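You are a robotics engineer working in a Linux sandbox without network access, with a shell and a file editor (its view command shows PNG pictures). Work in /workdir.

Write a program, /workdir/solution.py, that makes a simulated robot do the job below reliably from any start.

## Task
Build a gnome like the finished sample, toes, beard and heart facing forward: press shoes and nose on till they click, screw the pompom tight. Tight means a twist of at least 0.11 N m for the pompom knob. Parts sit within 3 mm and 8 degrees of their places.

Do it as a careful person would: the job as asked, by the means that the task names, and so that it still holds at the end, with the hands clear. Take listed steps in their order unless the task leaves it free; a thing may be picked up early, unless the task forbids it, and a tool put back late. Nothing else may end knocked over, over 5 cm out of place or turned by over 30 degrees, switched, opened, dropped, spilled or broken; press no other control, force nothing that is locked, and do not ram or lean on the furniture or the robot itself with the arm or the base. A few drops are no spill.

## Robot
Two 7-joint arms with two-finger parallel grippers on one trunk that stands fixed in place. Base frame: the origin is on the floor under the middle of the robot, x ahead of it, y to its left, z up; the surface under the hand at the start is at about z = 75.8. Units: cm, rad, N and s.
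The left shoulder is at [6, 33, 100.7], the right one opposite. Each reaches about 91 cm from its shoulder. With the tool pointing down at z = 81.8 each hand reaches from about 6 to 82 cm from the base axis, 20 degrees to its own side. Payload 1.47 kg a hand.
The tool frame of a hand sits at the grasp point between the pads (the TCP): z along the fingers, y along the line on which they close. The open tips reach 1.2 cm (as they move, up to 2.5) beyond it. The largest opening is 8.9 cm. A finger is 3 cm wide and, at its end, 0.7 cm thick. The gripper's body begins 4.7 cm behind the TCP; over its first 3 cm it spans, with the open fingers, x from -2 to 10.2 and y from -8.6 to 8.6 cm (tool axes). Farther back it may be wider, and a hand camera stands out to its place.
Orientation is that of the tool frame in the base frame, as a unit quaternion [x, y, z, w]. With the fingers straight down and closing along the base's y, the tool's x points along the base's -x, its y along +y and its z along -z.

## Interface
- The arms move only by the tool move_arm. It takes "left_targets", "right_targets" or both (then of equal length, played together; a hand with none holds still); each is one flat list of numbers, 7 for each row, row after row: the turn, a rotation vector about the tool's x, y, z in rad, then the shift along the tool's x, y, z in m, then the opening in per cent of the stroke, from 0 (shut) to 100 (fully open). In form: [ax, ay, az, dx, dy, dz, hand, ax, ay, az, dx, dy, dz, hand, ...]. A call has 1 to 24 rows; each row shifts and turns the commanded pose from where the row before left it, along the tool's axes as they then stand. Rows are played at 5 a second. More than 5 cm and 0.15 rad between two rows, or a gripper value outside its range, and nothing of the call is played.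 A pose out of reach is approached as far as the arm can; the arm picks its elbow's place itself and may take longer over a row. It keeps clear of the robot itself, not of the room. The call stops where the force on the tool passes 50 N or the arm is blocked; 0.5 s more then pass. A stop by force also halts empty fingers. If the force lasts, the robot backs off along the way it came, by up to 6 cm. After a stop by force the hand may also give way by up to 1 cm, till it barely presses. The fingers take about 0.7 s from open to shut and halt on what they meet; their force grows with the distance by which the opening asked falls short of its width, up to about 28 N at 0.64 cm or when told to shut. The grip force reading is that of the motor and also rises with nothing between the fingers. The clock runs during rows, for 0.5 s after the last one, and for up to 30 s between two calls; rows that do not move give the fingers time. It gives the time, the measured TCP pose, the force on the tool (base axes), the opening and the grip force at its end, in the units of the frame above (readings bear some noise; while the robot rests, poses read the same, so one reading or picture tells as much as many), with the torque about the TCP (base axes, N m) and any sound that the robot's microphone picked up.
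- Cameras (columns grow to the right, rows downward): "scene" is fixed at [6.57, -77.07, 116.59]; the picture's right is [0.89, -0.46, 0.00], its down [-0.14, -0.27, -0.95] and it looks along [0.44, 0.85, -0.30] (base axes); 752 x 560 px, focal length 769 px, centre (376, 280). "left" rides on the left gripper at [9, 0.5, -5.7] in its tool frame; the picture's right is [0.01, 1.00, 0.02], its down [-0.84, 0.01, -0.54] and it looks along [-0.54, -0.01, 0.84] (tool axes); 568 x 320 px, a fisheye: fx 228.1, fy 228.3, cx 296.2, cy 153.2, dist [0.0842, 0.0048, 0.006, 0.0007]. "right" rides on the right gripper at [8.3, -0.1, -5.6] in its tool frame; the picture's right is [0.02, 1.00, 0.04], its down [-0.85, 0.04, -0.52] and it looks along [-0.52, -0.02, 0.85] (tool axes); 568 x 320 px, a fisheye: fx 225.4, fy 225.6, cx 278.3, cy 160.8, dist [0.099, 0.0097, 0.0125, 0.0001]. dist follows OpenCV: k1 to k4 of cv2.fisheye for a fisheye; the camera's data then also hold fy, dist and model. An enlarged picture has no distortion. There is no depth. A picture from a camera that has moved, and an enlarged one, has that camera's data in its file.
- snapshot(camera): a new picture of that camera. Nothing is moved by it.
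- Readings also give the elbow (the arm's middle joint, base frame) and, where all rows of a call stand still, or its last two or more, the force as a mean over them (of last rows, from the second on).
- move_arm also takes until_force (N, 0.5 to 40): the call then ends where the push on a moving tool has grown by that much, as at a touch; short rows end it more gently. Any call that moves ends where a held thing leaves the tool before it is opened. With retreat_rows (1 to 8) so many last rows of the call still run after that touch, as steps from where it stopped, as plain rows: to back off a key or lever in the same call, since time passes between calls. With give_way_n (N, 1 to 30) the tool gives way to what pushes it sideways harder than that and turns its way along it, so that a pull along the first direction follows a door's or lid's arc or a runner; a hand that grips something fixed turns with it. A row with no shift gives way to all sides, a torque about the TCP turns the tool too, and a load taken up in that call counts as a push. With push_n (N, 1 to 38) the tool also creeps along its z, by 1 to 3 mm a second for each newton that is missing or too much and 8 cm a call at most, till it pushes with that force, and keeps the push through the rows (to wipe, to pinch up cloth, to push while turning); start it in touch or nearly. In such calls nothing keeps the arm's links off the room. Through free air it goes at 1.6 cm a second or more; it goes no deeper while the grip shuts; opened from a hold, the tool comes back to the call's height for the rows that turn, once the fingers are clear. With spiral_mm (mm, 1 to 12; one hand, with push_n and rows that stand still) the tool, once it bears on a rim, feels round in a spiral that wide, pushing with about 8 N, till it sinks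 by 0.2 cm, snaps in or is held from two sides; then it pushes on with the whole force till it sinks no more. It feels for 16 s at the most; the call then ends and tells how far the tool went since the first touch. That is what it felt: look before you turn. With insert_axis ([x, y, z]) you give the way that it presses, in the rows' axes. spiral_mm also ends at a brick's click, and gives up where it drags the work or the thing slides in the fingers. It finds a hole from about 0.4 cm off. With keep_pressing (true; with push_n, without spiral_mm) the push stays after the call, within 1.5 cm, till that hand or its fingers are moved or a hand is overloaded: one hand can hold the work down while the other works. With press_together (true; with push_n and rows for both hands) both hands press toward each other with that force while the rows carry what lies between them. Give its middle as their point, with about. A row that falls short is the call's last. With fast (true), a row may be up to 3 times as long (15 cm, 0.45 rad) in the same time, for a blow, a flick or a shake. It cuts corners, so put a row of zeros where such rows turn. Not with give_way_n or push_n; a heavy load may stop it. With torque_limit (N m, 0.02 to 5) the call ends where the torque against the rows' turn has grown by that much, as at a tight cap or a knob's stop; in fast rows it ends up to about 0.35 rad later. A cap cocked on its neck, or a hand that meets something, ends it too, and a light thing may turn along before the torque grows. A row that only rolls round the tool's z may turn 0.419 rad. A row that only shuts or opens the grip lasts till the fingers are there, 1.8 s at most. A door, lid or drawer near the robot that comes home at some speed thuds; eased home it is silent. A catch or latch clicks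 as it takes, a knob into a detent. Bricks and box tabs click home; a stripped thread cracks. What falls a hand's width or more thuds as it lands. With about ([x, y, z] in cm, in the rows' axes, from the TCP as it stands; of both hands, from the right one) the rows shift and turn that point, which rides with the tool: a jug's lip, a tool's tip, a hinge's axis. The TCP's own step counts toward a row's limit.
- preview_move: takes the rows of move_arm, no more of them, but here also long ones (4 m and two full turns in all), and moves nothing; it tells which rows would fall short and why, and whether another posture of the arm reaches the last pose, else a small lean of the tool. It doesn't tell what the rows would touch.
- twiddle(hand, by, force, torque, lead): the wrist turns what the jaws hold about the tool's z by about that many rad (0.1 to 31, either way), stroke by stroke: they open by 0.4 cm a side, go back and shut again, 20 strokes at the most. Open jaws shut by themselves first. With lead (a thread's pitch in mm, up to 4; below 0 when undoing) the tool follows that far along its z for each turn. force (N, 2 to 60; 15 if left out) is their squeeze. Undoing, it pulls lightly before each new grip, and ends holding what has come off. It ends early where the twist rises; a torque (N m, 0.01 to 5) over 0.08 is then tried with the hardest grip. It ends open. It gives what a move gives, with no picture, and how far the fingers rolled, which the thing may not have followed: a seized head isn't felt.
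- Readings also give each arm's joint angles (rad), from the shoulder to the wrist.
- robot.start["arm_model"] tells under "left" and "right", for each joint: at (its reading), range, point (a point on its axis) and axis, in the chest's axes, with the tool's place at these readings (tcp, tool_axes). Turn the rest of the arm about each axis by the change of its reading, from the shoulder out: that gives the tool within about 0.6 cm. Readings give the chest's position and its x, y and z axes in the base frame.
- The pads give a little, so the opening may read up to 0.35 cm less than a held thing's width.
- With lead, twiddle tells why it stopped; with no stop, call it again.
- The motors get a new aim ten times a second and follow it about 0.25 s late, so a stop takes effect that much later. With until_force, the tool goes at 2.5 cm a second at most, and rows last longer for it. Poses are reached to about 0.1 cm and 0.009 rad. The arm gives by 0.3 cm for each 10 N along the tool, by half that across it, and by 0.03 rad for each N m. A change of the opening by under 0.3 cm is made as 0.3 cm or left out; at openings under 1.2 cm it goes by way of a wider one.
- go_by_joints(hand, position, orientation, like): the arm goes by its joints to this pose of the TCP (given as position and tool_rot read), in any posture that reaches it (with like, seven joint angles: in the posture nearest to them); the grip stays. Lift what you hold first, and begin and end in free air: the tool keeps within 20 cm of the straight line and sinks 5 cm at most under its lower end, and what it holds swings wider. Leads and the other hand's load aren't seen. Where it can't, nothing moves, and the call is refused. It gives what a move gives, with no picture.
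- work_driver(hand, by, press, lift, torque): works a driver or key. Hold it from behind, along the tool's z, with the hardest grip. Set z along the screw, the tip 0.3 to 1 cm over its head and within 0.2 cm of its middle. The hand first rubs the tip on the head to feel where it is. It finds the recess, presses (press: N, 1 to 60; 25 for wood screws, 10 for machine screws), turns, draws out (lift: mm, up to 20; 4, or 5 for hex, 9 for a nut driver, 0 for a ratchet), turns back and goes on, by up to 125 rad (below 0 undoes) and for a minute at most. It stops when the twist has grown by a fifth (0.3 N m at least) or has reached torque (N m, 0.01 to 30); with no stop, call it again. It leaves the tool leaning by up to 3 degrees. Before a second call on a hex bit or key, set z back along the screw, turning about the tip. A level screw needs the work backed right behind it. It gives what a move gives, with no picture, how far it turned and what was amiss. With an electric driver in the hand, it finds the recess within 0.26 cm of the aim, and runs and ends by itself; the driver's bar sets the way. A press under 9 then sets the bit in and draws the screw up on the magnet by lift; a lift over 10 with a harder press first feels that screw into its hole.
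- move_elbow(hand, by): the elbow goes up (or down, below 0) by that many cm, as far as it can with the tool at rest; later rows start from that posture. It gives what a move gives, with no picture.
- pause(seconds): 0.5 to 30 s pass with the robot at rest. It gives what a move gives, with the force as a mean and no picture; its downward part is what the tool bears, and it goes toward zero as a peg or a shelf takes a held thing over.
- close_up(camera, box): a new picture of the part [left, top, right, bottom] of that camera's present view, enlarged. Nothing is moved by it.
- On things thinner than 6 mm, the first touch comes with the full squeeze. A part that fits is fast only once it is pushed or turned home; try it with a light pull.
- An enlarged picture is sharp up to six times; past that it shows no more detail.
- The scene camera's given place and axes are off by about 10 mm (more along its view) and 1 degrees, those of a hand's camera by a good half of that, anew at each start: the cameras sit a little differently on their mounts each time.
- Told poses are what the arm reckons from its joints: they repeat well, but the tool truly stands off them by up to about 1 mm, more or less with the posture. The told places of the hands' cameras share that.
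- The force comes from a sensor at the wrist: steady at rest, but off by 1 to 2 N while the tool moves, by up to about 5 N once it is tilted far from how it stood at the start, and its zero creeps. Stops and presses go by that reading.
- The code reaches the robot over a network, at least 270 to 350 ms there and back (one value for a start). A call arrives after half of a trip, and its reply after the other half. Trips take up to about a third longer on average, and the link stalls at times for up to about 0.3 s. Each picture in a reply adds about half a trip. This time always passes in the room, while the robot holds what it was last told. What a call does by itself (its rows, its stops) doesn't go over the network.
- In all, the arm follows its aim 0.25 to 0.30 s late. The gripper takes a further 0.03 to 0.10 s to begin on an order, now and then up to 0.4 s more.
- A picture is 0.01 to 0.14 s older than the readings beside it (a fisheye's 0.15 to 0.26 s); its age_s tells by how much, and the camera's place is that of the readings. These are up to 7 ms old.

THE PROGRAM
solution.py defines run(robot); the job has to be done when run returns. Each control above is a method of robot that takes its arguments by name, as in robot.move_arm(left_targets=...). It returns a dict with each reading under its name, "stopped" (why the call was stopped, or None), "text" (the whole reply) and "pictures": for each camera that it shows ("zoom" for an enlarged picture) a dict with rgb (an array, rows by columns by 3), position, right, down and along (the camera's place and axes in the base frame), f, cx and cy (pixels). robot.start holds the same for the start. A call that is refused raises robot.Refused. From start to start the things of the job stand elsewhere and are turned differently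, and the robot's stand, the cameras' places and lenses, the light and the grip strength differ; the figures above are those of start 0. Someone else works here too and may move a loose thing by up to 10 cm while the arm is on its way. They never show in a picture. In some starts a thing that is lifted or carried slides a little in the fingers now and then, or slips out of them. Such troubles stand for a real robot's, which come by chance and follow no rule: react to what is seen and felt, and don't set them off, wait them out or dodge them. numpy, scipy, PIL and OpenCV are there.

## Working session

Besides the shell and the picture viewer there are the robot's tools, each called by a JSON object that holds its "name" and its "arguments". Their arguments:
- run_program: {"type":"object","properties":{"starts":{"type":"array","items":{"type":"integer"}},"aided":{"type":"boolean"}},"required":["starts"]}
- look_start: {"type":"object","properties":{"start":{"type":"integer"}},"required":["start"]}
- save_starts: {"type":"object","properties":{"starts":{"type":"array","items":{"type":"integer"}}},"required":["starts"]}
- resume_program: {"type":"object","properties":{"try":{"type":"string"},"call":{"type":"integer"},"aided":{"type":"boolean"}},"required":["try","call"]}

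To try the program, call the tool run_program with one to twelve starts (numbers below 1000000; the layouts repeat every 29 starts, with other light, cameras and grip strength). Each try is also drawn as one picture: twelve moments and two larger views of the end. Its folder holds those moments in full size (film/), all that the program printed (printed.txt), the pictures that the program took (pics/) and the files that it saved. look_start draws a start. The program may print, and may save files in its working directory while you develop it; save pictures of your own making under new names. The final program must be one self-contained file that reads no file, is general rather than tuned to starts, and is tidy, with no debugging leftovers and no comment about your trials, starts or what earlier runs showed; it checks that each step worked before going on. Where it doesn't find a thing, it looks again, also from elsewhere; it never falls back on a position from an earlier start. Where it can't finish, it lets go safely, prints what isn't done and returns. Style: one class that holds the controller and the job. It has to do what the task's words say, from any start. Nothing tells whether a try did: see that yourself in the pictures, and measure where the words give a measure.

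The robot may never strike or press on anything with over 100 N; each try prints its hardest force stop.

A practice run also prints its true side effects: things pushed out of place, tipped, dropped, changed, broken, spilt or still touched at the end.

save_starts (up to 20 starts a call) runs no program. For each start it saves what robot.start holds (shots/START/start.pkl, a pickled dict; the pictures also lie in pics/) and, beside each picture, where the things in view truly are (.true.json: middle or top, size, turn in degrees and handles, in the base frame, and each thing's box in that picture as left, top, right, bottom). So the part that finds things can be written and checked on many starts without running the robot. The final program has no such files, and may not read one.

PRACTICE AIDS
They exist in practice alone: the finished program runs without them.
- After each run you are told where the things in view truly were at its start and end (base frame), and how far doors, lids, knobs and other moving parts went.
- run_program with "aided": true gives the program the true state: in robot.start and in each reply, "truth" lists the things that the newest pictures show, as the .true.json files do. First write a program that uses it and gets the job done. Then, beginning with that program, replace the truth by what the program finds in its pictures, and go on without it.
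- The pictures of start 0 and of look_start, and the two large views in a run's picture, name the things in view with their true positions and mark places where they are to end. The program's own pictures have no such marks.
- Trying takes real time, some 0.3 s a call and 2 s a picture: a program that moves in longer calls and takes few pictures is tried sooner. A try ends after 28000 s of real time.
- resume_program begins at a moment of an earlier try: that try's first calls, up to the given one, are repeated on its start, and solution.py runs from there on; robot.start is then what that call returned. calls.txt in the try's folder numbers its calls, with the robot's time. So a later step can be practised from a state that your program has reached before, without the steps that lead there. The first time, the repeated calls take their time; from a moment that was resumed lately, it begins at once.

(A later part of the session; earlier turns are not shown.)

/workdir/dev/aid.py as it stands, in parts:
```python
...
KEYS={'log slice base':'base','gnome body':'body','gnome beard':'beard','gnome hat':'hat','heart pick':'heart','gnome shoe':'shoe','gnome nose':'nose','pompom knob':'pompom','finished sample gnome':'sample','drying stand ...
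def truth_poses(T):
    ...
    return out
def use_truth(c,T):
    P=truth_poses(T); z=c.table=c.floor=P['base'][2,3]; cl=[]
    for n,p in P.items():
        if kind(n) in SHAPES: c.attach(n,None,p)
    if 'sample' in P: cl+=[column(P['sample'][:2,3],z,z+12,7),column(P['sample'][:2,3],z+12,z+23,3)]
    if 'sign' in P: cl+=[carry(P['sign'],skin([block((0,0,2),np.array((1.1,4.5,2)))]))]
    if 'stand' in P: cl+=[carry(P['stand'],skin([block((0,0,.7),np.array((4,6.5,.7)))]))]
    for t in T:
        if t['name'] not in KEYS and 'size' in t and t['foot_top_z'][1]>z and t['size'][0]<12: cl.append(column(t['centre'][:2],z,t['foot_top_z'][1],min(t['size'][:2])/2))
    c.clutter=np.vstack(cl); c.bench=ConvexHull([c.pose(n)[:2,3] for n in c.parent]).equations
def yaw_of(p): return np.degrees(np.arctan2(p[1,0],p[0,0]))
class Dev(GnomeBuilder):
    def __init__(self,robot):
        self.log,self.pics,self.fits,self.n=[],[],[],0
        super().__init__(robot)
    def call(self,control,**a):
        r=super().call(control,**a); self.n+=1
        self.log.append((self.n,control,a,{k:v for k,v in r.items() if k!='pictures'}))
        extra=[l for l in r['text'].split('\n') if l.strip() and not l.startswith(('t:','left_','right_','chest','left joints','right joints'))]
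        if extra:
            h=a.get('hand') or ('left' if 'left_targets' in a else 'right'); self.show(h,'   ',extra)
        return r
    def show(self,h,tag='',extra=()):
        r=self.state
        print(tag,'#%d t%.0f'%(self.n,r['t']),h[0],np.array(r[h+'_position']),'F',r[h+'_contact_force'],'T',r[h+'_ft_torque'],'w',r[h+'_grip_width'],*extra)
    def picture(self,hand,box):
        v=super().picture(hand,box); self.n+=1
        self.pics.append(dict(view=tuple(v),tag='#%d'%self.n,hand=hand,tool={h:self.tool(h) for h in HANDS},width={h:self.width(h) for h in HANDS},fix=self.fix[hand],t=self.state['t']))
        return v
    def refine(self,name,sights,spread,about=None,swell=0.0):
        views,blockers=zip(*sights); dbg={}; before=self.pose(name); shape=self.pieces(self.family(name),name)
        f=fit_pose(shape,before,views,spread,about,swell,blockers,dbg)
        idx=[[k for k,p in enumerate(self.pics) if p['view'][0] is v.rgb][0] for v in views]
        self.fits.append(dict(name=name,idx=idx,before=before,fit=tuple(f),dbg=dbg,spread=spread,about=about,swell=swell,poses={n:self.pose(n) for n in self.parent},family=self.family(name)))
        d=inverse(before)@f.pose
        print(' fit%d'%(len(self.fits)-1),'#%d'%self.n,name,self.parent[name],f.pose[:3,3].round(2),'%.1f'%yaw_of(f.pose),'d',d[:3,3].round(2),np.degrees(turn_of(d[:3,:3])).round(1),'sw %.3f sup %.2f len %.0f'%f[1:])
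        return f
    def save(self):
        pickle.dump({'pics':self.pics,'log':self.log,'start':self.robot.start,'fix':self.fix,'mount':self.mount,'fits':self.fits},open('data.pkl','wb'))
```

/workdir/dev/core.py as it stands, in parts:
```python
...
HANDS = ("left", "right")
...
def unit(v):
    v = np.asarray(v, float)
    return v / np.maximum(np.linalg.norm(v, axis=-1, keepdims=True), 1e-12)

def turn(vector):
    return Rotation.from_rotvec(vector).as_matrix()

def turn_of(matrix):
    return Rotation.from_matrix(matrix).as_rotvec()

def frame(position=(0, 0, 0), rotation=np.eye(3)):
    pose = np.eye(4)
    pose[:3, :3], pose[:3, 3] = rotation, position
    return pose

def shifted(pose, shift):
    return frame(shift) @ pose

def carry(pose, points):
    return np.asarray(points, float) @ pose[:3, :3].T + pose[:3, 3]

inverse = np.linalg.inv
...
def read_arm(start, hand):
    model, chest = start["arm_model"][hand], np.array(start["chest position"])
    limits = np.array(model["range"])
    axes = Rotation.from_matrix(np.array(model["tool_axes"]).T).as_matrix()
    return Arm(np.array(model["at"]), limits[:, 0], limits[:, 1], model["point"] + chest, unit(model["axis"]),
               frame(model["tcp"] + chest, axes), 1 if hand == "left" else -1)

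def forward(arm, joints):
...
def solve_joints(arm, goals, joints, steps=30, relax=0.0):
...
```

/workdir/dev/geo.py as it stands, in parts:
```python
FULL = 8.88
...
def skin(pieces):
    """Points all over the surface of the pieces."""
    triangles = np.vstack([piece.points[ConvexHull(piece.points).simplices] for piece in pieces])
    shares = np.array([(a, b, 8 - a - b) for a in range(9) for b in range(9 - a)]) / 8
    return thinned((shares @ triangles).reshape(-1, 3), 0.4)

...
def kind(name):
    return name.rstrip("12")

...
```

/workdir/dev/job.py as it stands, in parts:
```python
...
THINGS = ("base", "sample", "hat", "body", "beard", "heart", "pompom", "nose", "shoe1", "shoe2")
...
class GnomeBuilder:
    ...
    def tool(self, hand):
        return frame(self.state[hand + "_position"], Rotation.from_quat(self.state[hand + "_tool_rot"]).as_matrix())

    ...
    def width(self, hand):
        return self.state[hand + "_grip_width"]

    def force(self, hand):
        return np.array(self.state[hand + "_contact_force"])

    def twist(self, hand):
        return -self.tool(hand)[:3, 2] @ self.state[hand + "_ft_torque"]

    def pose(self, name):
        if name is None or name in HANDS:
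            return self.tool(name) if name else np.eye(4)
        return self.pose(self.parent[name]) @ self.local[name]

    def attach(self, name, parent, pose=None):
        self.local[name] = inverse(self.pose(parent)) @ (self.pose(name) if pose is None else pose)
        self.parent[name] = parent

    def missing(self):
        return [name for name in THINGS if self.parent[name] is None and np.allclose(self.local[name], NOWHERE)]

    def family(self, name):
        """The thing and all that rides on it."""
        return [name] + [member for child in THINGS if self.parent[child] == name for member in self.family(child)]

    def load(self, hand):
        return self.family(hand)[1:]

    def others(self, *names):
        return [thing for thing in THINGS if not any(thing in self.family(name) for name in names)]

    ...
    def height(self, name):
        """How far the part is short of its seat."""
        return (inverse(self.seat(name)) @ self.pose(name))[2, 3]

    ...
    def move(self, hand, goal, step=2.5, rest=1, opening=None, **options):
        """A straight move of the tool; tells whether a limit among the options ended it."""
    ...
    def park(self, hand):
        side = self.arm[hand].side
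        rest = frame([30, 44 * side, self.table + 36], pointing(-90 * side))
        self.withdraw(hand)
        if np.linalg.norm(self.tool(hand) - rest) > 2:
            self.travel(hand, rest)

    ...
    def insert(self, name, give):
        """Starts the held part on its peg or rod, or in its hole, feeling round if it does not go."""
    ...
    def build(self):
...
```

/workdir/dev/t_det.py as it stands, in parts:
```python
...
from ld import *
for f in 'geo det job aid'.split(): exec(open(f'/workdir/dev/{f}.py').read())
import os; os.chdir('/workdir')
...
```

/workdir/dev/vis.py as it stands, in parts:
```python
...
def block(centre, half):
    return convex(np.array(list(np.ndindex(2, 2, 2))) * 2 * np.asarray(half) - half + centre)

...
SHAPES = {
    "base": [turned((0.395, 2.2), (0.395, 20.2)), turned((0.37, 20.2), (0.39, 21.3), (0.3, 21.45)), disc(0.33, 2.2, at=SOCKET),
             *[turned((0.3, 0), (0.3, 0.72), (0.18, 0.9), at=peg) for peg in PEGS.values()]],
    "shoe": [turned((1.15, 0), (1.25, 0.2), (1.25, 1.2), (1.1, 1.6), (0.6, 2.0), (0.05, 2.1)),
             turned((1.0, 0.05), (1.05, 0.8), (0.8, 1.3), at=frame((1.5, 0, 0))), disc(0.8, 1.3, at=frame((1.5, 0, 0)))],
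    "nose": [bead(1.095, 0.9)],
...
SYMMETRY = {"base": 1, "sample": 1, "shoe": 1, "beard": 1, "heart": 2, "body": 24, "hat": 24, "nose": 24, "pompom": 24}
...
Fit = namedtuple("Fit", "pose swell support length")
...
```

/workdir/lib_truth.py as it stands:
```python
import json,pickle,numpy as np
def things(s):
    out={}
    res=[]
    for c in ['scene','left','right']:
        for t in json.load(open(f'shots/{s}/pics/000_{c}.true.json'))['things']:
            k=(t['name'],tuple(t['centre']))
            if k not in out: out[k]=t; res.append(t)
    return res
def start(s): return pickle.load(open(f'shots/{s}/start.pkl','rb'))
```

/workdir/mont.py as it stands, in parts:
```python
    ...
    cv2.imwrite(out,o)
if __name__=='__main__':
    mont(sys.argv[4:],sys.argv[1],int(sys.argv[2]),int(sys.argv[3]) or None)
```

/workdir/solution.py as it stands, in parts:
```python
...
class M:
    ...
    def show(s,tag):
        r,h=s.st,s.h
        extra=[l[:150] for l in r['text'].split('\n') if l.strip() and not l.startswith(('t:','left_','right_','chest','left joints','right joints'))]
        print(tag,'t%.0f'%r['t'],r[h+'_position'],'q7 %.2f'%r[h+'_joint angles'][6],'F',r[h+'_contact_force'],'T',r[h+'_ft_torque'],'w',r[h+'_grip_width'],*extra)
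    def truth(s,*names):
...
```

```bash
        views = [self.overlook(hand, self.edge[hand] + ahead + x, *rest) for x, *rest in TOUR]
        self.park(hand)
        if hand not in self.fix:
            self.fix[hand], mat = calibrate(views, self.table)
            self.table = np.median(mat[:, 2]) - MAT
            views = [view._replace(pose=view.pose @ self.fix[hand]) for view in views]
        return views

    def identify(self, name, views):
        """Seeks a missing thing in the views."""
        look, shape, views, found = LOOKS[kind(name)], self.pieces(self.family(name), name), self.covered(views, name), []
        for rest in RESTS.get(name, [np.eye(4)]):
            for score, point in blobs(views, look.patches, self.table + carry(rest, look.mark)[2])[:3]:
                if score > max([look.merit] + [merit for merit, _ in found]):
                    fit = recognise(views, name, shape, rest, point)
                    found.append((score * fit.support ** 3, fit.pose))
        merit, pose = max(found, key=lambda entry: entry[0], default=(0, None))
        if merit > look.merit:
            self.attach(name, None, pose)

    def survey(self):
        """Looks the table over, again and again from elsewhere till every thing is found."""
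        for hand in HANDS:
            self.park(hand)
        self.floor, views = self.table + 25, []
        for ahead in (0, 6, -8):
            views += [view for hand in HANDS for view in self.tour(hand, ahead)]
            for name in self.others(*self.missing(), *self.done):
                try:
                    self.measure(name, facing(views, self.pose(name)[:3, 3])[:5])
                except Trouble:
                    self.attach(name, None, NOWHERE)
            for name in self.missing():
                self.identify(name, views)
            if not self.missing():
                break
        self.floor, self.clutter = self.table, carve(views, self.solids(THINGS), self.table)
        if set(self.missing()) - {"sample"}:
            raise Trouble("cannot find: " + ", ".join(self.missing()))
        if self.bench is None:
            self.bench = ConvexHull([self.pose(name)[:2, 3] for name in self.others("sample")]).equations
            self.stand = self.pose("beard")

    # ---- planning

    def run_cost(self, hand, lows, highs, opening, tree):
        """How awkward the straight run between each pair of tool poses is, and the posture to begin it in."""
        arm, cost = self.arm[hand], np.full(len(lows), np.inf)
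        upper, reached = posture_for(arm, highs)
        lower, also = solve_joints(arm, lows, upper, 12)
        easy = np.minimum(comfort(arm, upper), comfort(arm, lower))
        keep = np.flatnonzero(reached & also & (easy > 0.05) & (np.abs(upper - lower).max(1) < 1.0))
        if len(keep):
            body, fingers = hand_balls(round(opening, 1))
            gaps = []
            for share in (0, 0.2, 0.6, 1):
                tools, balls = self.posed(hand, lower[keep] + share * (upper - lower)[keep])
                tools[:, :3] = (lows + share * (highs - lows))[keep, :3]
                gaps.append([room(place_balls(tools, fingers), tree, self.table - 0.6), room(place_balls(tools, body), tree, self.table),
                             room(balls[:, 7:19], tree, self.table), self.body_gap(hand, balls)])
            finger, body, link, own = np.min(gaps, 0)
            cost[keep] = (penalty(finger + 0.1, 1.2) + 3 * penalty(body - 0.3, 2.5) + 2 * penalty(link + 0.3, 3) + penalty(own, 4)
                          + 2 * penalty(easy[keep] - 0.05, 0.4) + 0.02 * np.abs(upper[keep, 6]))
        return cost, upper

    def extend(self, reaches, poses, way, tree, spare=SPARE, every=False):
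        """Goes on from each reach, in the same grasp, to the best of the part's poses; `way` leads from there to free air."""
        found = []
        for hand, width in sorted({(reach.hand, reach.grasp.width) for reach in reaches}):
            group = [reach for reach in reaches if (reach.hand, reach.grasp.width) == (hand, width)]
            lows = np.concatenate([poses @ reach.grasp.tool for reach in group])
            costs, postures = self.run_cost(hand, lows, way(lows), width + spare, tree)
            for reach, cost, joints in zip(group, costs.reshape(len(group), -1), postures.reshape(len(group), -1, 7)):
                found += [Reach(reach.cost + cost[k], hand, reach.grasp, poses[k], way, joints[k], reach)
                          for k in (range(len(poses)) if every else [cost.argmin()]) if cost[k] < np.inf]
        return found

    def to_rest(self, name, reaches, pose):
        """Extends the reaches to the part lying in that pose."""
        rise = {"body": 6.5, "hat": 7.5, "beard": 7.0}.get(name, 5.5)
        return self.extend(reaches, alike(name, pose), lambda tools: shifted(tools, rise * UP) @ frame((0, 0, -2)), self.obstacles(name))

    def to_seat(self, name, reaches):
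        """Extends the reaches to the part's seat on the base."""
        way = raised(max(ENTRIES[kind(name)] + 2.2, 3.4 if name == "pompom" else 6.0))
        return self.extend(reaches, alike(name, self.seat(name)), way, self.obstacles(name), 0.2)

    def takes(self, name, grasps, hands=HANDS):
        """The ways to take up the part; one that is already on its seat is taken there."""
        return holds(grasps, hands) if self.parent[name] else self.to_rest(name, holds(grasps, hands), self.pose(name))

    def spots(self, spacing):
        """Places on the table among those where the parts lay."""
        grid = GRID[::round(spacing / CELL), ::round(spacing / CELL)].reshape(-1, 2)
        grid = grid[(grid @ self.bench[:, :2].T + self.bench[:, 2]).max(1) < 0]
        return np.c_[grid, np.full(len(grid), self.table)]

    def rests(self, name):
        """Poses in which the part can be set down, each with a cost."""
        if name == "beard":
            return [(abs(yaw) / 60, self.stand @ frame(rotation=yawed(yaw))) for yaw in range(-90, 91, 15)]
        tree, spots, rests = self.obstacles(name), self.spots(2), []
        rest = RESTS.get(name, [np.eye(4)])[0]
        rest = shifted(rest, -carry(rest, SKINS[kind(name)]).mean(0) * [1, 1, 0])
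        space = np.minimum(tree.query(spots + UP)[0], 9) - 0.01 * np.linalg.norm(spots - self.pose(name)[:3, 3], axis=1)
        for _ in range(6):
            spot = spots[space.argmax()]
            space[np.linalg.norm(spots - spot, axis=1) < 9] = -9
            for yaw in range(0, 360, 360 if SYMMETRY[kind(name)] > 2 else 45):
                pose = frame(spot, yawed(yaw)) @ rest
                rests.append((3 * penalty(tree.query(carry(pose, SKINS[kind(name)]))[0].min() - 1, 3), pose))
        return [(cost, pose) for cost, pose in rests if cost < np.inf]

    def plan_rest(self, name, takes):
        """Where to set the part down, if possible so that it can go to its seat from there."""
        if name == "nose":
            holder = cheapest(self.takes("beard", NOSE_GRASPS))
            gives = holds(GRASPS[name], [OTHER[holder.hand]] if holder else HANDS)
        else:
            gives = self.to_seat(name, holds(GRASPS[kind(name)]))
        plans = []
        for cost, pose in self.rests(name):
            put = cheapest(self.to_rest(name, takes, pose))
            if put:
                onward = cheapest(self.to_rest(name, gives, pose))
                plans.append(put._replace(cost=cost + put.cost + (onward.cost if onward else 20)))
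        if not plans:
            raise Trouble("no hand can move the %s" % kind(name))
        return cheapest(plans)

    def plan_meeting(self):
        """How one hand holds up the beard and the other brings the nose to it; None for both if they cannot."""
        tree, best = self.obstacles("beard", "nose"), (np.inf, None, None)
        for holder, presser in OTHER.items():
            pairs = []
            for take, fetch, spin in product(self.takes("beard", NOSE_GRASPS, [holder]), self.takes("nose", GRASPS["nose"], [presser]), (0, 180)):
                nose = SEATS["nose"] @ frame(rotation=yawed(spin))
                first = place_balls(take.grasp.tool[None], np.vstack(hand_balls(take.grasp.width)))
                second = place_balls((nose @ fetch.grasp.tool)[None], np.vstack(hand_balls(fetch.grasp.width)))
                pairs.append((take.cost + fetch.cost + 2 * penalty(ball_gap(first, second)[0] - 0.4, 2) + spin / 900, take, fetch, nose))
            if not pairs:
                continue
            cost, take, fetch, nose = min(pairs, key=lambda pair: pair[0])
            places = np.array([frame(spot + height * UP, yawed(yaw - 90 * self.arm[holder].side) @ turn([0, -rad(pitch), 0]))
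                               for spot, height, yaw, pitch in product(self.spots(6), (9, 15, 22, 29), range(-50, 51, 25), (20, 45))])
            places = places[tree.query(places[:, :3, 3])[0] > 8]
            holding, first = self.run_cost(holder, places @ take.grasp.tool, shifted(places @ take.grasp.tool, 2 * UP), take.grasp.width, tree)
            pressing, second = self.run_cost(presser, places @ nose @ fetch.grasp.tool, places @ frame((6, 0, 0)) @ nose @ fetch.grasp.tool, fetch.grasp.width, tree)
            costs = cost + holding + pressing + 0.04 * (places[:, 2, 3] - self.table) - 0.5 * places[:, 2, 0]
            balls = self.posed(holder, first)[1]
            costs += penalty(ball_gap(balls[:, 7:], self.posed(presser, second)[1][:, 7:]) - 3, 6)
            if fetch.joints is not None:
                costs += 2 * penalty(ball_gap(balls, self.posed(presser, fetch.joints)[1][0]) - 6, 6)
            k = costs.argmin()
            if costs[k] < best[0]:
                best = (costs[k], Reach(0, holder, take.grasp, places[k], raised(0), first[k], take),
                        Reach(0, presser, fetch.grasp, places[k] @ nose, raised(6, places[k, :3, 0]), second[k], fetch))
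        return best[1:]

    # ---- handling

    def grasp(self, name, take):
        """Looks at the part from close by and takes hold of it."""
        hand, grasp = take.hand, take.grasp
        spare = 0.8 if self.parent[name] else SPARE
        self.attach(name, self.parent[name], min(alike(name, self.pose(name)), key=lambda pose: np.abs(pose - take.pose).sum()))
        self.grip(hand, grasp.width + spare)
        self.travel(hand, self.leaving(name, take.way)(take.pose @ grasp.tool), take.joints)
        self.measure(name, self.look_twice(hand, name))
        goal = self.pose(name) @ grasp.tool
        self.exit[hand] = self.leaving(name, take.way)(goal)
        self.withdraw(hand)
        self.glide(hand, shifted(goal, 0.6 * unit((self.aim[hand] - goal)[:3, 3])))
        self.settle(hand, goal)
        if abs(self.grip(hand, 0) - grasp.width) > min(0.5, grasp.width / 2):
            self.grip(hand, grasp.width + spare)
            raise Trouble("missed the %s" % kind(name))
        self.attach(name, hand)
        self.exit[hand] = take.way(self.aim[hand]) if spare < SPARE else shifted(self.aim[hand], 7 * UP)
        self.check_hold(name, fresh=True)

    def leaving(self, name, way):
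        """The empty hand's way from the part to free air: the upright heart is in the way of fingers that rise."""
        if name == "heart" and self.parent[name] == "base":
            return lambda tools: tools @ frame((0, 0, -8))
        return way

    def release(self, name, parent, way):
        hand = self.parent[name]
        self.ease(hand)
        self.attach(name, parent)
        self.grip(hand, self.width(hand) + 0.8)
        self.exit[hand] = self.leaving(name, way)(self.aim[hand])
        self.withdraw(hand)

    def bring(self, name, give):
        """Takes up the part, unless it is held, and carries it to where it is lowered from."""
        if self.parent[name] is None:
            self.grasp(name, give.before)
            self.withdraw(give.hand)
        self.travel(give.hand, give.way(self.holding(name, give.pose)), give.joints)

    def set_down(self, name, takes):
        """Brings the part to a good resting place."""
        put = self.plan_rest(name, takes)
        self.bring(name, put)
        self.check_hold(name)
        goal = self.holding(name, put.pose)
        self.exit[put.hand] = shifted(goal, 5.5 * UP)
        self.withdraw(put.hand)
        self.glide(put.hand, shifted(goal, 2.2 * UP))
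        self.settle(put.hand, shifted(goal, 1.8 * UP))
        self.feed(put.hand, shifted(goal, -0.6 * UP), 2.5, 0.25)
        if self.tool(put.hand)[2, 3] > goal[2, 3] + 0.7:
            raise Trouble("the %s does not come to rest" % kind(name))
        self.release(name, None, put.way)

    def insert(self, name, give):
        """Starts the held part on its peg or rod, or in its hole, feeling round if it does not go."""
        hand, entry = give.hand, ENTRIES[kind(name)]
        self.measure(host(name), self.look_twice(hand, host(name)))
        self.check_hold(name)
        if name == "pompom":
            self.spin(hand, self.turn_left(hand) - 5.2)
        seat = self.seated(name)
        self.exit[hand] = give.way(self.holding(name, seat))
        self.withdraw(hand)
        self.glide(hand, self.holding(name, seat @ frame((0, 0, entry + 0.8))))
        for aside in FEELING:
            self.check_hold(name)
            self.settle(hand, self.holding(name, seat @ frame((*aside, entry + 0.3))))
            self.feed(hand, shifted(self.aim[hand], -0.95 * seat[:3, 2]), 2.5)
            if self.height(name) < entry - 0.3:
                return
            self.move(hand, shifted(self.aim[hand], 0.8 * seat[:3, 2]))
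        raise Trouble("the %s does not go on" % kind(name))

    def lower(self, name, give):
        """Slides the part down to its seat and lets it go."""
        hand = give.hand
        if self.height(name) > 1:
            self.glide(hand, shifted(self.aim[hand], (0.7 - self.height(name)) * UP))
        self.square(name)
        self.feed(hand, shifted(self.aim[hand], -(self.height(name) + 0.8) * UP), 8 if name == "heart" else 3)
        self.release(name, "base", give.way)

    def square(self, name):
        """Turns the held part about its seat's axis till it faces forward."""
        if SYMMETRY[kind(name)] < 3:
            self.check_hold(name)
            pose, hand = self.pose(name), self.parent[name]
            self.move(hand, pose @ frame(rotation=yawed(yaw_of(inverse(pose) @ self.seated(name)))) @ inverse(pose) @ self.aim[hand])

    def press(self, name, give):
        """Presses the part onto its peg till it clicks: in the grip, and then harder with the shut fingertips."""
        hand, axis, clicks = give.hand, self.seat(name)[:3, 2], self.clicks
        self.square(name)
        self.feed(hand, shifted(self.aim[hand], -(self.height(name) + 1.1) * axis), 12 if name == "nose" else 20)
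        self.release(name, host(name), give.way)
        if self.clicks == clicks and name not in self.clicked:
            self.grip(hand, 0)
            touching = frame(carry(self.seat(name), (0, 0, 1.0)), self.aim[hand][:3, :3]) @ frame((0, 0, -1.15 - fingertip(0)))
            self.settle(hand, shifted(touching, 0.7 * axis))
            self.feed(hand, shifted(self.aim[hand], -4.5 * axis), 38, 0.25)
            self.withdraw(hand)
        if self.clicks > clicks:
            self.clicked.add(name)
        if name not in self.clicked:
            raise Trouble("the %s did not click" % kind(name))

    def steady(self, hand):
        """Presses the base onto the table with the shut fingers, if the hand can get there; tells whether it does."""
        sweep = carry(self.tool(OTHER[hand]), lathe((12, -11), (12, -2)))
        tree = cKDTree(np.vstack([self.obstacles().data, sweep]))
        hold = cheapest(self.extend(holds(STEADYING_GRASPS, [hand]), alike("body", self.pose("base")), lambda tools: tools @ frame((0, 0, -6)), tree, 0))
        if hold:
            self.grip(hand, 0)
            self.travel(hand, hold.way(hold.pose @ hold.grasp.tool), hold.joints)
            self.glide(hand, hold.pose @ hold.grasp.tool)
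        return bool(hold) and self.feed(hand, shifted(self.aim[hand], -2.6 * UP), 18, 0.25) > 10

    def turn_left(self, hand):
        """How far the wrist can still turn clockwise."""
        return 2.8 + self.arm[hand].side * self.joints(hand)[6]

    def spin(self, hand, angle, **options):
        return self.move(hand, self.aim[hand] @ frame(rotation=turn([0, 0, angle])), **options)

    def regrip(self, hand):
        """Lets go of the pompom, turns the wrist back and takes it again, centred on the rod."""
        self.attach("pompom", "base")
        self.grip(hand, self.width(hand) + 1.4)
        self.spin(hand, self.turn_left(hand) - 5.5)
        self.settle(hand, frame(np.r_[self.seat("pompom")[:2, 3], self.tool(hand)[2, 3]], self.aim[hand][:3, :3]))
        if self.grip(hand, 0) < 2.5:
            self.grip(hand, 4)
            raise Trouble("the pompom is not on the rod")

    def screw(self, give, push):
        """Screws the pompom down stroke by stroke, and tightens it till the wrist feels enough twist at rest."""
        hand, zero, twist = give.hand, self.twist(give.hand), 0
        self.attach("pompom", "base")
        try:
            for _ in range(14):
                if self.turn_left(hand) < 2:
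                    self.regrip(hand)
                if self.spin(hand, self.turn_left(hand) - 0.9, rest=0, push_n=push, torque_limit=0.08):
                    for _ in range(12):
                        self.spin(hand, 0.07, rest=2, push_n=push)
                        twist = self.twist(hand) - zero
                        if twist > TIGHT:
                            return
            raise Trouble("the pompom does not get tight")
        finally:
            self.grip(hand, self.width(hand) + 1.4)
            self.exit[hand] = give.way(self.aim[hand])
            self.withdraw(hand)

    def inspect(self, name, hand):
        """Checks by pictures that the part sits right."""
        self.attach(name, host(name), self.seated(name))
        views = self.look_twice(hand, host(name))
        self.measure(host(name), views)
        self.measure(name, views)
        off = inverse(self.seated(name)) @ self.pose(name)
        if np.linalg.norm(off[:3, 3]) > 0.3 or abs(yaw_of(off)) > 4:
            raise Trouble("the %s does not sit right" % kind(name))

    def install(self, name):
        """Fits one part; a part that no hand can bring to its seat from where it lies is only moved."""
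        hold, give = self.plan_meeting() if name == "nose" else (None, cheapest(self.to_seat(name, self.takes(name, GRASPS[kind(name)]))))
        if not give:
            if self.parent[name]:
                raise Trouble("no hand gets at the %s" % kind(name))
            return self.set_down(name, self.takes(name, GRASPS[kind(name)] + SHIFTING_GRASPS.get(kind(name), [])))
        if hold:
            self.bring("beard", hold)
            self.check_hold("beard")
        loose = self.parent[name] is None
        (self.bring if loose else self.grasp)(name, give)
        steadied = name == "pompom" and self.steady(OTHER[give.hand])
        if loose:
            self.insert(name, give)
        if name == "pompom":
            self.screw(give, 3 if steadied else 8)
        else:
            (self.press if kind(name) in ("shoe", "nose") else self.lower)(name, give)
        self.inspect(name, give.hand)
        self.done.add(name)

    def clear_hands(self):
        """Sets down what the hands hold and parks them."""
        for hand in sorted(HANDS, key=lambda hand: "beard" in self.load(hand)):
            self.withdraw(hand)
            for name in self.load(hand)[:1]:
                self.set_down(name, holds([Grasp(inverse(self.local[name]), round(self.width(hand), 1), 0)], [hand]))
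            self.park(hand)

    def build(self):
        unsure, troubles = True, 0
        for name in SEATS:
            for _ in range(6):
                try:
                    if unsure:
                        self.clear_hands()
                        self.survey()
                    unsure = True
                    self.install(name)
                    self.clear_hands()
                    unsure = False
                except Trouble as trouble:
                    print("%s: %s" % (name, trouble))
                if name in self.done:
                    break
            else:
                break
        print("not done: " + ", ".join(name for name in SEATS if name not in self.done) if len(self.done) < len(SEATS) else "the gnome is built")

E
python - <<'E'
s=open('geo.py').read()
s=s.replace('''def raised(height):
    """The way straight up by that much."""
    return lambda tools: shifted(tools, height * UP)''','''def raised(height, axis=UP):
    """The way along the axis by that much."""
    return lambda tools: shifted(tools, height * axis)''')
s=s.replace('FULL = 8.88\n','''FULL = 8.88
TABLE = 75.8
MAT = 0.3
NOWHERE = np.eye(4)
ROUGH_HAND = np.array([(0, 0, -1, 3.5), (0, 4, -6, 4.5), (0, -4, -6, 4.5), (0, 0, -12, 6), (9, 0, -8, 2.5), (0, 3.5, -1, 3), (0, -3.5, -1, 3)])
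''')
open('geo.py','w').write(s)
s=open('core.py').read()
s=s.replace('def pointing(','''def yaw_of(pose):
    return np.degrees(np.arctan2(pose[1, 0], pose[0, 0]))

def pointing(''')
open('core.py','w').write(s)
s=open('vis.py').read()
s=s.replace("        slope, strength = np.vstack(slopes), np.vstack(strengths)\n        if len(slope) < 10:\n            return Fit(pose, swell, 0.0, 0.0)\n","        if sum(map(len, slopes)) < 10:\n            return Fit(pose, swell, 0.0, 0.0)\n        slope, strength = np.vstack(slopes), np.vstack(strengths)\n")
open('vis.py','w').write(s)
E
cat > mk.sh <<'E'
#!/bin/sh
cd /workdir/dev; cat core.py vis.py geo.py det.py job.py "$@" > ../solution.py
E
```

```text
(no output)
```

```bash
cd /workdir/dev && python - <<'E'
s=open('aid.py').read()
a=s.index('def use_truth')
head=s[:a]
open('aid.py','w').write('''import pickle,time,traceback
np.set_printoptions(suppress=True,linewidth=200,precision=2)
'''+head+'''
class Dev(GnomeBuilder):
    def __init__(self,robot):
        self.log,self.pics,self.fits,self.n,self.marks,self.ids=[],[],[],0,[],[]
        self.out=open('log.txt','w'); self.truth=None
        super().__init__(robot)
    def say(self,*a): print('#%d t%.0f'%(self.n,self.state['t']),*a,file=self.out,flush=True)
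    def call(self,control,**a):
        self.n+=1; stopped=super().call(control,**a); r=self.state
        self.log.append((self.n,control,a,{k:v for k,v in r.items() if k not in('pictures','text','truth')}))
        extra=[l[:110] for l in r['text'].split('\\n') if l.strip() and not l.startswith(('t:','left_','right_','chest','left joints','right joints'))]
        if extra:
            h=a.get('hand') or ('left' if 'left_targets' in a else 'right'); self.show(h,'   '+control[:4],extra)
        return stopped
    def show(self,h,tag='',extra=()):
        r=self.state
        self.say(tag,h[0],np.array(r[h+'_position']),'F',r[h+'_contact_force'],'tw %.2f'%self.twist(h),'w',r[h+'_grip_width'],*extra)
    def picture(self,hand,middle,half):
        zoom=self.robot.close_up
        class R:
            def close_up(_,**a): r=zoom(**a); self.truth=r.get('truth'); return r
        robot,self.robot=self.robot,R()
        try: v=super().picture(hand,middle,half)
        finally: self.robot=robot
        self.n+=1; self.ids.append(v.rgb)
        self.pics.append(dict(jpg=cv2.imencode('.jpg',v.rgb[...,::-1],[1,92])[1],pose=v.pose,f=v.f,centre=v.centre,tag='#%d'%self.n,hand=hand,tool={h:self.tool(h) for h in HANDS},width={h:self.width(h) for h in HANDS},fixed=hand in self.fix,truth=self.truth))
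        return v
    def against(self,name,pose):
        P=[p for n,p in truth_poses(self.truth or []).items() if kind(n)==kind(name)]
        T=[t for t in self.truth or [] if KEYS.get(t['name'])==kind(name) and 'size' in t]
        if not T: return ''
        c=carry(pose,CENTRES[kind(name)]); t=min(T,key=lambda t:np.linalg.norm(c-t['centre']))
        return 'err %s'%(c-t['centre']).round(1)+(' %.0f'%((yaw_of(pose)-t['yaw']+270)%360-180) if SYMMETRY[kind(name)]<3 else '')
    def refine(self,name,views,spread,about,swell=0.0):
        before=self.pose(name); f=super().refine(name,views,spread,about,swell)
        idx=[[k for k,p in enumerate(self.ids) if p is v.rgb][0] for v in views]
        self.fits.append(dict(name=name,idx=idx,before=before,fit=tuple(f),spread=spread,about=about,swell=swell,poses={n:self.pose(n) for n in THINGS},family=self.family(name)))
        d=inverse(before)@f.pose
        self.say('  fit%d'%(len(self.fits)-1),name,self.parent[name],f.pose[:3,3].round(2),'%.1f'%yaw_of(f.pose),'d',d[:3,3].round(2),np.degrees(turn_of(d[:3,:3])).round(1),'sup %.2f len %.0f'%f[2:],self.against(name,f.pose))
        return f
    def identify(self,name,views):
        super().identify(name,views); self.say('  found',name,self.pose(name)[:3,3],'%.0f'%yaw_of(self.pose(name)),'up',self.pose(name)[2,:3])
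    def tour(self,hand,ahead):
        v=super().tour(hand,ahead); self.say('  tour',hand,'edge %.0f table %.2f'%(self.edge[hand],self.table)); return v
    def feed(self,hand,goal,limit,step=0.2):
        k=len(self.log); p0=self.tool(hand)[:3,3]; f0=self.force(hand); ax=unit((goal-self.aim[hand])[:3,3])
        push=super().feed(hand,goal,limit,step)
        self.say('  feed',' '.join('%.2f:%.0f'%((r[hand+'_position']-p0)@ax,(f0-r[hand+'_contact_force'])@ax) for *_,r in self.log[k:]),*['h %.2f'%self.height(n) for n in self.load(hand)[:1]])
        return push
    def spin(self,hand,angle,**o):
        s=super().spin(hand,angle,**o)
        if angle>0: self.show(hand,'  spin %.2f'%angle)
        return s
    def mark(self,what):
        self.say('==',what)
        self.marks.append((self.n,pickle.dumps({k:getattr(self,k) for k in 'aim exit opening lens mount fix edge table floor parent local clutter bench stand swell clicks clicked done'.split() if k!='lens'})))
    def install(self,name):
        self.mark(name)
        try: super().install(name)
        except Trouble as e: self.say('!!',e); raise
    def clear_hands(self):
        try: super().clear_hands()
        except Trouble as e: self.say('!! clear',e); raise
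    def set_down(self,name,takes):
        self.say('-- set down',name); super().set_down(name,takes)
    def save(self):
        pickle.dump({'pics':self.pics,'log':self.log,'truth':self.robot.start.get('truth'),'fix':self.fix,'mount':self.mount,'fits':self.fits,'marks':self.marks},open('data.pkl','wb'))
CENTRES={'base':(0,0,10.72),'sample':(0,0,11.5),'body':(0,0,3.3),'hat':(0,0,4.4),'beard':(.55,0,-.85),'heart':(0,0,5.95),'shoe':(.65,0,1.05),'nose':(0,0,1),'pompom':(0,0,1.4)}
''')
E
cat > rundev.py <<'E'
def run(robot):
    c=Dev(robot)
    try: c.build()
    finally: c.say('end'); c.save()
E
cat > mock.py <<'E'
import sys,os; sys.path.insert(0,'/workdir')
exec(compile(''.join(open(f'/workdir/dev/{f}.py').read() for f in 'core vis geo det job aid'.split()),'/workdir/solution.py','exec'))
os.chdir('/workdir')
from lib_truth import things,start
class Robot:
    class Refused(Exception): pass
    def __init__(s,n):
        s.start=start(n); s.st=dict(s.start); s.arm={h:read_arm(s.start,h) for h in HANDS}; s.cmd={}; s.stop={h:0 for h in HANDS}; s.n=0
        for h in HANDS: s.put(h,forward(s.arm[h],np.array(s.st[h+'_joint angles']))[0][0],s.st[h+'_joint angles'])
    def put(s,h,pose,like):
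        s.cmd[h]=pose; q=solve_joints(s.arm[h],pose[None],[like],8)[0][0]; p=forward(s.arm[h],q)[0][0]
        s.st={**s.st,h+'_joint angles':q,h+'_position':p[:3,3],h+'_tool_rot':Rotation.from_matrix(p[:3,:3]).as_quat(),'stopped':None}
        return s.st
    def go_by_joints(s,hand,position,like,orientation): s.n+=1; return s.put(hand,frame(position,Rotation.from_quat(orientation).as_matrix()),like)
    def move_arm(s,**a):
        h='left' if 'left_targets' in a else 'right'; s.n+=1
        for r in np.reshape(a[h+'_targets'],(-1,7)):
            s.cmd[h]=s.cmd[h]@frame(r[3:6]*100,turn(r[:3]))
            if abs(r[2])>.1: s.put(h,s.cmd[h],s.st[h+'_joint angles'])
        s.put(h,s.cmd[h],s.st[h+'_joint angles']); s.st[h+'_grip_width']=max(r[6]*FULL/100,s.stop[h])
        if 'torque_limit' in a:
            s.turns=getattr(s,'turns',0)+1
            if s.turns>1: s.st['stopped']='torque'; s.st[h+'_ft_torque']=np.array([0,0,.3])
        return s.st
class Mock(GnomeBuilder):
    o=''
    def survey(c):
        P=truth_poses(things(c.s)); z=c.table=c.floor=P['base'][2,3]; cl=[]
        for h in HANDS: c.park(h)
        for n,p in P.items():
            if kind(n) in SHAPES and n in c.missing(): c.attach(n,None,p)
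        if 'sign' in P: cl+=[carry(P['sign'],skin([block((0,0,2),np.array((1.1,4.5,2)))]))]
        if 'stand' in P: cl+=[carry(P['stand'],skin([block((0,0,.7),np.array((4,6.5,.7)))]))]
        c.clutter=np.vstack(cl); c.bench=ConvexHull([c.pose(n)[:2,3] for n in c.others('sample',*c.missing())]).equations; c.stand=P['beard']
        c.done|=set(c.missing())-{'sample'}
        if os.environ.get('TOUR'):
            c.floor=z+25
            for h in HANDS: c.edge[h]=np.clip(P['beard'][0,3]+8,52,80); c.fix[h]=np.eye(4); c.tour(h,0)
            c.floor=z
    def look(c,*a): pass
    def picture(c,*a): pass
    def refine(c,name,*a): return Fit(c.pose(name),0,1,1)
    def grasp(c,name,take):
        c.robot.stop[take.hand]=take.grasp.width; c.o+=' %s:%s%.1f'%(name[:3],take.hand[0],take.cost); super().grasp(name,take)
    def bring(c,name,give): super().bring(name,give); c.o+='>%.1f'%give.cost
    def release(c,name,parent,way): c.robot.stop[c.parent[name]]=0; super().release(name,parent,way)
    def steady(c,h): r=super().steady(h); c.o+=' steady' if r else ' UNSTEADY'; return r
    def set_down(c,name,takes): c.o+=' ['; c.down=1; super().set_down(name,takes); c.down=0; c.o+=']'
    down=0
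    def clear_to(c,h,g): r=super().clear_to(h,g); c.o+='' if r else "'"; return r
    def feed(c,h,goal,limit,step=.2):
        ax=unit((goal-c.aim[h])[:3,3]); d=np.linalg.norm((goal-c.aim[h])[:3,3])
        d=d-.6 if c.down else min(d,c.height(c.load(h)[0])) if c.load(h) else .6
        c.move(h,shifted(c.aim[h],d*ax)); c.clicks+=limit>19; return limit
if __name__=='__main__':
  for s in map(int,sys.argv[1:]):
    c=Mock(Robot(s)); c.s=s; t=time.time(); print=lambda *a:setattr(c,'o',c.o+' <%s>'%a)
    c.build(); sys.stdout.write(f'{s}{c.o} {c.robot.n} calls {time.time()-t:.0f}s\n'.replace(' <the gnome is built>',''))
E
./mk.sh aid.py rundev.py; export OMP_NUM_THREADS=1; TOUR=1 python mock.py 0
```

```text
0 sho:r0.3>0.6 <shoe1: the shoe slipped out> sho:r0.3>0.6 <shoe1: the shoe slipped out> sho:r0.3>0.6 <shoe1: the shoe slipped out> sho:r0.3>0.6 <shoe1: the shoe slipped out> sho:r0.3>0.6 <shoe1: the shoe slipped out> sho:r0.3>0.6 <shoe1: the shoe slipped out> <not done: shoe1, shoe2, body, nose, beard, heart, hat, pompom> 426 calls 7s
```

```bash
cd /workdir/dev && sed -i 's/def release(c,name,parent,way): .*/def release(c,name,parent,way): h=c.parent[name]; super().release(name,parent,way); c.robot.stop[h]=0/' mock.py; export OMP_NUM_THREADS=1; TOUR=1 python mock.py $(seq 0 14) > /tmp/a.txt 2>&1 & TOUR=1 python mock.py $(seq 15 28) > /tmp/b.txt 2>&1; wait; cat /tmp/a.txt /tmp/b.txt | cut -c1-420
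```

```text
0 sho:r0.3>0.6 sho:r0.5>1.1 bod:r0.0>0.1 bea:l0.0>0.0 nos:r0.0>0.0 [>0.1] bea:l0.0>0.0' hea:l0.3>1.1''' hat:l0.0>1.0 pom:l0.0>0.0 steady' <pompom: the left arm falls short> <pompom: the left arm falls short> <pompom: the left arm falls short> <pompom: the left arm falls short> <pompom: the left arm falls short> <pompom: the left arm falls short> <not done: pompom> 342 calls 18s
1 sho:r0.9>2.6'' sho:r0.4>0.7 bod:r0.0>0.1 bea:r0.1'>0.0 nos:l0.0>0.0 [>0.2] bea:l0.0>0.1' hea:l1.1>3.0' hat:r0.0>1.0 pom:l0.0>0.0 steady' <pompom: the left arm falls short> <pompom: the left arm falls short> <pompom: the left arm falls short> <pompom: the left arm falls short> <pompom: the left arm falls short> <pompom: the left arm falls short> <not done: pompom> 354 calls 16s
2 sho:l1.4>1.9 [ sho:l0.9>1.6] sho:l0.4>0.6 bod:r0.0>0.1 bea:l0.0>0.0 nos:r0.1>0.0 [>0.1] bea:l0.0>0.1' hea:r0.3>1.1' hat:l0.0>1.0 pom:r0.0>0.0 steady <pompom: the right arm falls short> pom:l0.0'' <pompom: no clear way for the right arm> [ <pompom: no hand can move the pompom> [ <pompom: no hand can move the pompom> [ <pompom: no hand can move the pompom> [ <pompom: no hand can move the pompom> <not done: pompom> 44
3 sho:r0.4>0.6 sho:l0.4>0.7 bod:r0.0>0.1 bea:r0.3'>0.0 nos:l0.0>0.0 [>0.3] bea:l0.2>0.2' hea:r1.5>2.3' hat:r0.0>1.0 pom:r0.0>0.0 steady' <pompom: the right arm falls short> <pompom: no clear way for the left arm> <pompom: no clear way for the left arm> <pompom: no clear way for the left arm> <pompom: no clear way for the left arm> <pompom: no clear way for the left arm> <not done: pompom> 340 calls 29s
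4 sho:l1.2>1.7 sho:l1.7>2.3 bod:r0.0>0.1 bea:l0.0>0.0 nos:r0.0>0.0 [>0.1] bea:l0.0>0.1' hea:r0.3>1.1' hat:r0.0>1.0 pom:r0.0>0.0 steady <pompom: the right arm falls short> pom:r0.0'' steady <pompom: the right arm falls short> pom:r0.0'' steady <pompom: the right arm falls short> pom:r0.0'' steady <pompom: the right arm falls short> pom:r0.0'' steady <pompom: the right arm falls short> pom:r0.0'' steady <pompom: the ri
5 sho:l0.4>0.7 sho:r0.3>0.6 bod:r0.0>0.1 bea:l0.0>0.0 nos:r0.0>0.0 [>0.2] bea:l0.2>0.2' hea:l0.3>1.5' hat:r0.0>1.0 pom:r0.0>0.0 steady' <pompom: the right arm falls short> <pompom: the right arm falls short> <pompom: the right arm falls short> <pompom: the right arm falls short> <pompom: the right arm falls short> <pompom: the right arm falls short> <not done: pompom> 344 calls 13s
6 sho:r0.9>2.7'' sho:r0.4>1.3 bod:r0.0>0.1 bea:r0.1>0.0 nos:l0.0>0.0 [>0.3] bea:r0.2>0.2' hea:r0.3>1.1'' hat:r0.5>1.2 pom:l0.0>0.2 <pompom: no clear way for the right arm> [>0.2] pom:r0.0>0.0 steady <pompom: the right arm falls short> pom:r0.0'' steady <pompom: the right arm falls short> pom:r0.0'' steady <pompom: the right arm falls short> pom:r0.0'' steady <pompom: the right arm falls short> pom:r0.0'' steady <pomp
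7 sho:r0.4>2.2'' sho:l0.3>0.6 bod:r0.0>0.1 bea:l0.0>0.0 nos:r0.0>0.0 [>0.3] bea:r0.0'>0.1' hea:l0.3>1.5' hat:r0.0>1.0 pom:r0.0>0.0 steady' <pompom: the right arm falls short> <pompom: the right arm falls short> <pompom: the right arm falls short> <pompom: the right arm falls short> <pompom: the right arm falls short> <pompom: the right arm falls short> <not done: pompom> 335 calls 17s
8 sho:r1.4>1.9 sho:r0.3>0.9 bod:r0.0>0.2 bea:l0.2>0.0 nos:r0.0>0.0 [>0.2] bea:l0.1>0.2' hea:l0.4>1.8' hat:r0.5>1.2 pom:r0.4>0.4 steady' <pompom: the right arm falls short> <pompom: the right arm falls short> <pompom: the right arm falls short> <pompom: the right arm falls short> <pompom: the right arm falls short> <pompom: the right arm falls short> <not done: pompom> 361 calls 11s
9 sho:l0.4>0.7 sho:l0.3>0.6 bod:r0.0>0.1 bea:r0.8>0.0 nos:l0.0>0.0 [>0.4] bea:l0.0>0.1' hea:l4.4'>5.6' hat:r0.0>1.1 pom:r0.6>0.6 steady' <pompom: the right arm falls short> <pompom: the right arm falls short> <pompom: the right arm falls short> <pompom: the right arm falls short> <pompom: the right arm falls short> <pompom: the right arm falls short> <not done: pompom> 365 calls 16s
10 sho:r0.5>1.5'' [ sho:r2.0>2.8] sho:r0.2>0.8 bod:r0.0>0.2 bea:l0.0>0.0 nos:r0.4 <nose: no clear way for the right arm> [>1.4] bea:l0.0>0.0 nos:r0.4 <nose: no clear way for the right arm> [>1.4] bea:l0.0>0.0 nos:r0.4 <nose: no clear way for the right arm> [>1.4] bea:l0.0>0.0 nos:r0.4 <nose: no clear way for the right arm> [>1.4] bea:l0.0>0.0 nos:r0.4 <nose: no clear way for the right arm> [>1.4] bea:l0.0>0.0 nos:r0.
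11 sho:l0.4>0.7 sho:r0.1'>2.6'''' bod:r0.0>0.1 bea:l0.5>0.0 nos:r0.0>0.0 [>0.2] bea:l0.2>0.2' hea:l0.2>2.1' hat:r0.5>1.1 pom:r0.0>0.2 <pompom: no clear way for the left arm> [>0.2] pom:r0.0>0.2 <pompom: no clear way for the left arm> [>0.2] pom:r0.0>0.2 <pompom: no clear way for the left arm> [>0.2] pom:r0.0>0.2 <pompom: no clear way for the left arm> [>0.2] pom:r0.0>0.2 <pompom: no clear way for the left arm> [>0.5]
12 sho:l0.2>0.7'' sho:r0.2>0.8 bod:r0.0>0.1 bea:r0.2>0.0 nos:l0.0>0.0 [>0.1] bea:l0.0>0.1' hea:r0.3>1.1' hat:r0.0>1.0 pom:l0.0>0.0 steady' <pompom: the left arm falls short> <pompom: the left arm falls short> <pompom: the left arm falls short> <pompom: the left arm falls short> <pompom: the left arm falls short> <pompom: the left arm falls short> <not done: pompom> 361 calls 13s
13 [ <shoe1: no hand can move the shoe> [ <shoe1: no hand can move the shoe> [ <shoe1: no hand can move the shoe> [ <shoe1: no hand can move the shoe> [ <shoe1: no hand can move the shoe> [ <shoe1: no hand can move the shoe> <not done: shoe1, shoe2, body, nose, beard, heart, hat, pompom> 306 calls 7s
14 sho:r0.3>0.6 sho:r0.4>0.6 bod:r0.0>0.2 bea:l0.0>0.0 nos:r0.0>0.0 [>0.1] bea:l0.0>0.1' hea:r1.5>2.3' hat:r0.0>1.1 pom:l0.5>0.5 steady' <pompom: the left arm falls short> <pompom: the left arm falls short> <pompom: the left arm falls short> <pompom: the left arm falls short> <pompom: the left arm falls short> <pompom: the left arm falls short> <not done: pompom> 360 calls 14s
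15 sho:l0.3>0.6 sho:r0.1>2.3'' bod:r0.0>0.1 bea:r0.5>0.0 nos:l0.0>0.0 [>0.2] bea:l0.2>0.2''' hea:l0.3>1.1' hat:r0.0>1.0 pom:r0.0>0.0 <pompom: no clear way for the left arm> [>0.0] pom:r0.0>0.0 <pompom: no clear way for the left arm> [>0.0] pom:r0.0>0.0 <pompom: no clear way for the left arm> [>0.0] pom:r0.0>0.0 <pompom: no clear way for the left arm> [>0.3] pom:r0.0>0.0 <pompom: no clear way for the left arm> [>4.6] 
16 sho:r0.4>0.6 [ sho:r0.9>1.5] sho:r0.3>0.6 bod:r0.0>0.1 bea:l0.0>0.0 nos:r0.0>0.0 [>0.4] bea:r0.0>0.1' hea:r0.3>1.1' <heart: the right arm falls short> <heart: the right arm falls short> <heart: the right arm falls short> <heart: the right arm falls short> <heart: the right arm falls short> <heart: the right arm falls short> <not done: heart, hat, pompom> 293 calls 19s
17 sho:r1.7'>2.3 sho:r1.4>2.0 bod:r0.0>0.1 bea:l0.0>0.0 nos:r0.0>0.0 [>0.1] bea:r0.0>0.1' hea:r0.3>1.5' hat:r0.0>1.0 pom:l0.0>0.0 steady' <pompom: the left arm falls short> <pompom: the left arm falls short> <pompom: the left arm falls short> <pompom: the left arm falls short> <pompom: the left arm falls short> <pompom: the left arm falls short> <not done: pompom> 351 calls 16s
18 sho:l0.3>0.6 sho:l0.3'>0.6 bod:l0.0>0.2 bea:l0.0>0.0 nos:r0.0>0.0 [>0.1] bea:l0.0>0.1' hea:r0.4>1.1' hat:l0.0>1.0 pom:r1.5>1.6 steady <pompom: the right arm falls short> pom:l0.0'' <pompom: no clear way for the right arm> [ <pompom: no hand can move the pompom> [ <pompom: no hand can move the pompom> [ <pompom: no hand can move the pompom> [ <pompom: no hand can move the pompom> <not done: pompom> 398 calls 17s
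19 sho:l0.5>2.2'' sho:r0.3>0.6 bod:r0.0>0.2 bea:r0.0>0.0 nos:l0.0>0.0 [>0.1] bea:r0.0>0.1' hea:r0.9>1.7' hat:l0.5>1.2 pom:r0.0>0.0 steady <pompom: the right arm falls short> <pompom: the right arm falls short> pom:l0.0'' steady 415 calls 20s
20 sho:r1.4>3.1'' sho:l0.2>1.3 bod:l0.0'>0.1 bea:l0.0>0.0 nos:r0.0>0.0 [>0.1] bea:l0.0>0.1' hea:r0.9'>2.8' hat:r0.0>1.0 pom:r0.0>0.0 steady' <pompom: the right arm falls short> <pompom: the right arm falls short> <pompom: the right arm falls short> <pompom: the right arm falls short> <pompom: the right arm falls short> <pompom: the right arm falls short> <not done: pompom> 343 calls 16s
21 sho:l0.4>0.9 sho:l0.9>3.1'' bod:r0.0>0.1 bea:l0.0>0.0 nos:r0.1>0.0 [>0.1] bea:l0.0>0.1' hea:r0.3>1.3' hat:r0.0>1.0 pom:r0.0>0.0 <pompom: no clear way for the left arm> [>0.0] pom:r0.0>0.0 <pompom: no clear way for the left arm> [>0.0] pom:r0.0>0.0 <pompom: no clear way for the left arm> [>0.0] pom:r0.0>0.0 <pompom: no clear way for the left arm> [>0.0] pom:r0.0'>0.0 <pompom: no clear way for the left arm> [>0.8] p
22 sho:r0.6'>1.2 sho:r1.4>2.0 bod:r0.0>0.1 [ nos:l0.0>0.0] bea:l0.0>0.0 nos:r0.0>0.0 [>0.2] bea:l0.1>0.2' hea:r0.3>1.5' hat:r0.5>1.2 pom:r0.3>0.3 steady' <pompom: the right arm falls short> <pompom: the right arm falls short> <pompom: the right arm falls short> <pompom: the right arm falls short> <pompom: the right arm falls short> <pompom: the right arm falls short> <not done: pompom> 384 calls 16s
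23 sho:r2.1>4.7'' sho:l0.5>2.6'' bod:r0.0>0.1 bea:l0.0>0.0 nos:r0.0>0.0 [>0.4] bea:r0.2>0.2' hea:r0.3'>1.1' hat:r0.0>1.0 pom:l0.0>0.0 steady' <pompom: the left arm falls short> <pompom: the left arm falls short> <pompom: the left arm falls short> <pompom: the left arm falls short> <pompom: the left arm falls short> <pompom: the left arm falls short> <not done: pompom> 334 calls 12s
24 sho:r0.5>2.2'' sho:r0.2>0.8 bod:r0.0>0.1 bea:l0.0>0.0 nos:r0.2>0.0 [>0.3] bea:r0.2>0.3' hea:r0.3>1.1' hat:r0.0>1.0 pom:r0.0>0.0 steady' <pompom: the right arm falls short> <pompom: the right arm falls short> <pompom: the right arm falls short> <pompom: the right arm falls short> <pompom: the right arm falls short> <pompom: the right arm falls short> <not done: pompom> 364 calls 14s
25 sho:r0.4>0.7 sho:r0.3>0.6 bod:r0.0>0.1 bea:r0.0>0.0 nos:l0.1>0.0 [>0.1] bea:r0.0>0.1' [ hea:l0.4>1.5] hea:r0.3>1.1' <heart: the right arm falls short> <heart: the right arm falls short> <heart: the right arm falls short> <heart: the right arm falls short> <heart: the right arm falls short> <not done: heart, hat, pompom> 299 calls 15s
26 sho:l0.3'>0.6 sho:r2.0>2.6 bod:r0.0>0.1 bea:l0.0>0.0 nos:r0.0>0.0 [>0.1] bea:r0.0>0.1' hea:l0.3>1.5' hat:r0.0>1.0 pom:r0.0>0.0 steady <pompom: the right arm falls short> <pompom: the right arm falls short> <pompom: the right arm falls short> pom:r0.0'' steady <pompom: the right arm falls short> pom:r0.0'' steady <pompom: the right arm falls short> pom:r0.0'' steady <pompom: the right arm falls short> <not done: po
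27 sho:l0.2>0.8 sho:r0.3>0.6 bod:r0.0>0.1 bea:r0.6'>0.0 nos:l0.0>0.0 [>0.4] bea:r0.0>0.1' hea:r0.9>1.7' <heart: the right arm falls short> <heart: the right arm falls short> <heart: the right arm falls short> <heart: the right arm falls short> <heart: the right arm falls short> <heart: the right arm falls short> <not done: heart, hat, pompom> 278 calls 11s
28 sho:l0.4>1.0 sho:r0.4>0.8 bod:r0.0>0.1 bea:l0.0>0.0 nos:r0.0 <nose: no clear way for the right arm> [>0.2] bea:l0.0>0.0 nos:r0.0>0.0 [>0.2] bea:r0.1'>0.2' hea:l1.4>2.5' hat:l0.0>1.0 pom:r0.0>0.0 steady' <pompom: the right arm falls short> <pompom: the right arm falls short> <pompom: the right arm falls short> <pompom: the right arm falls short> <pompom: the right arm falls short> <pompom: the right arm falls short
```

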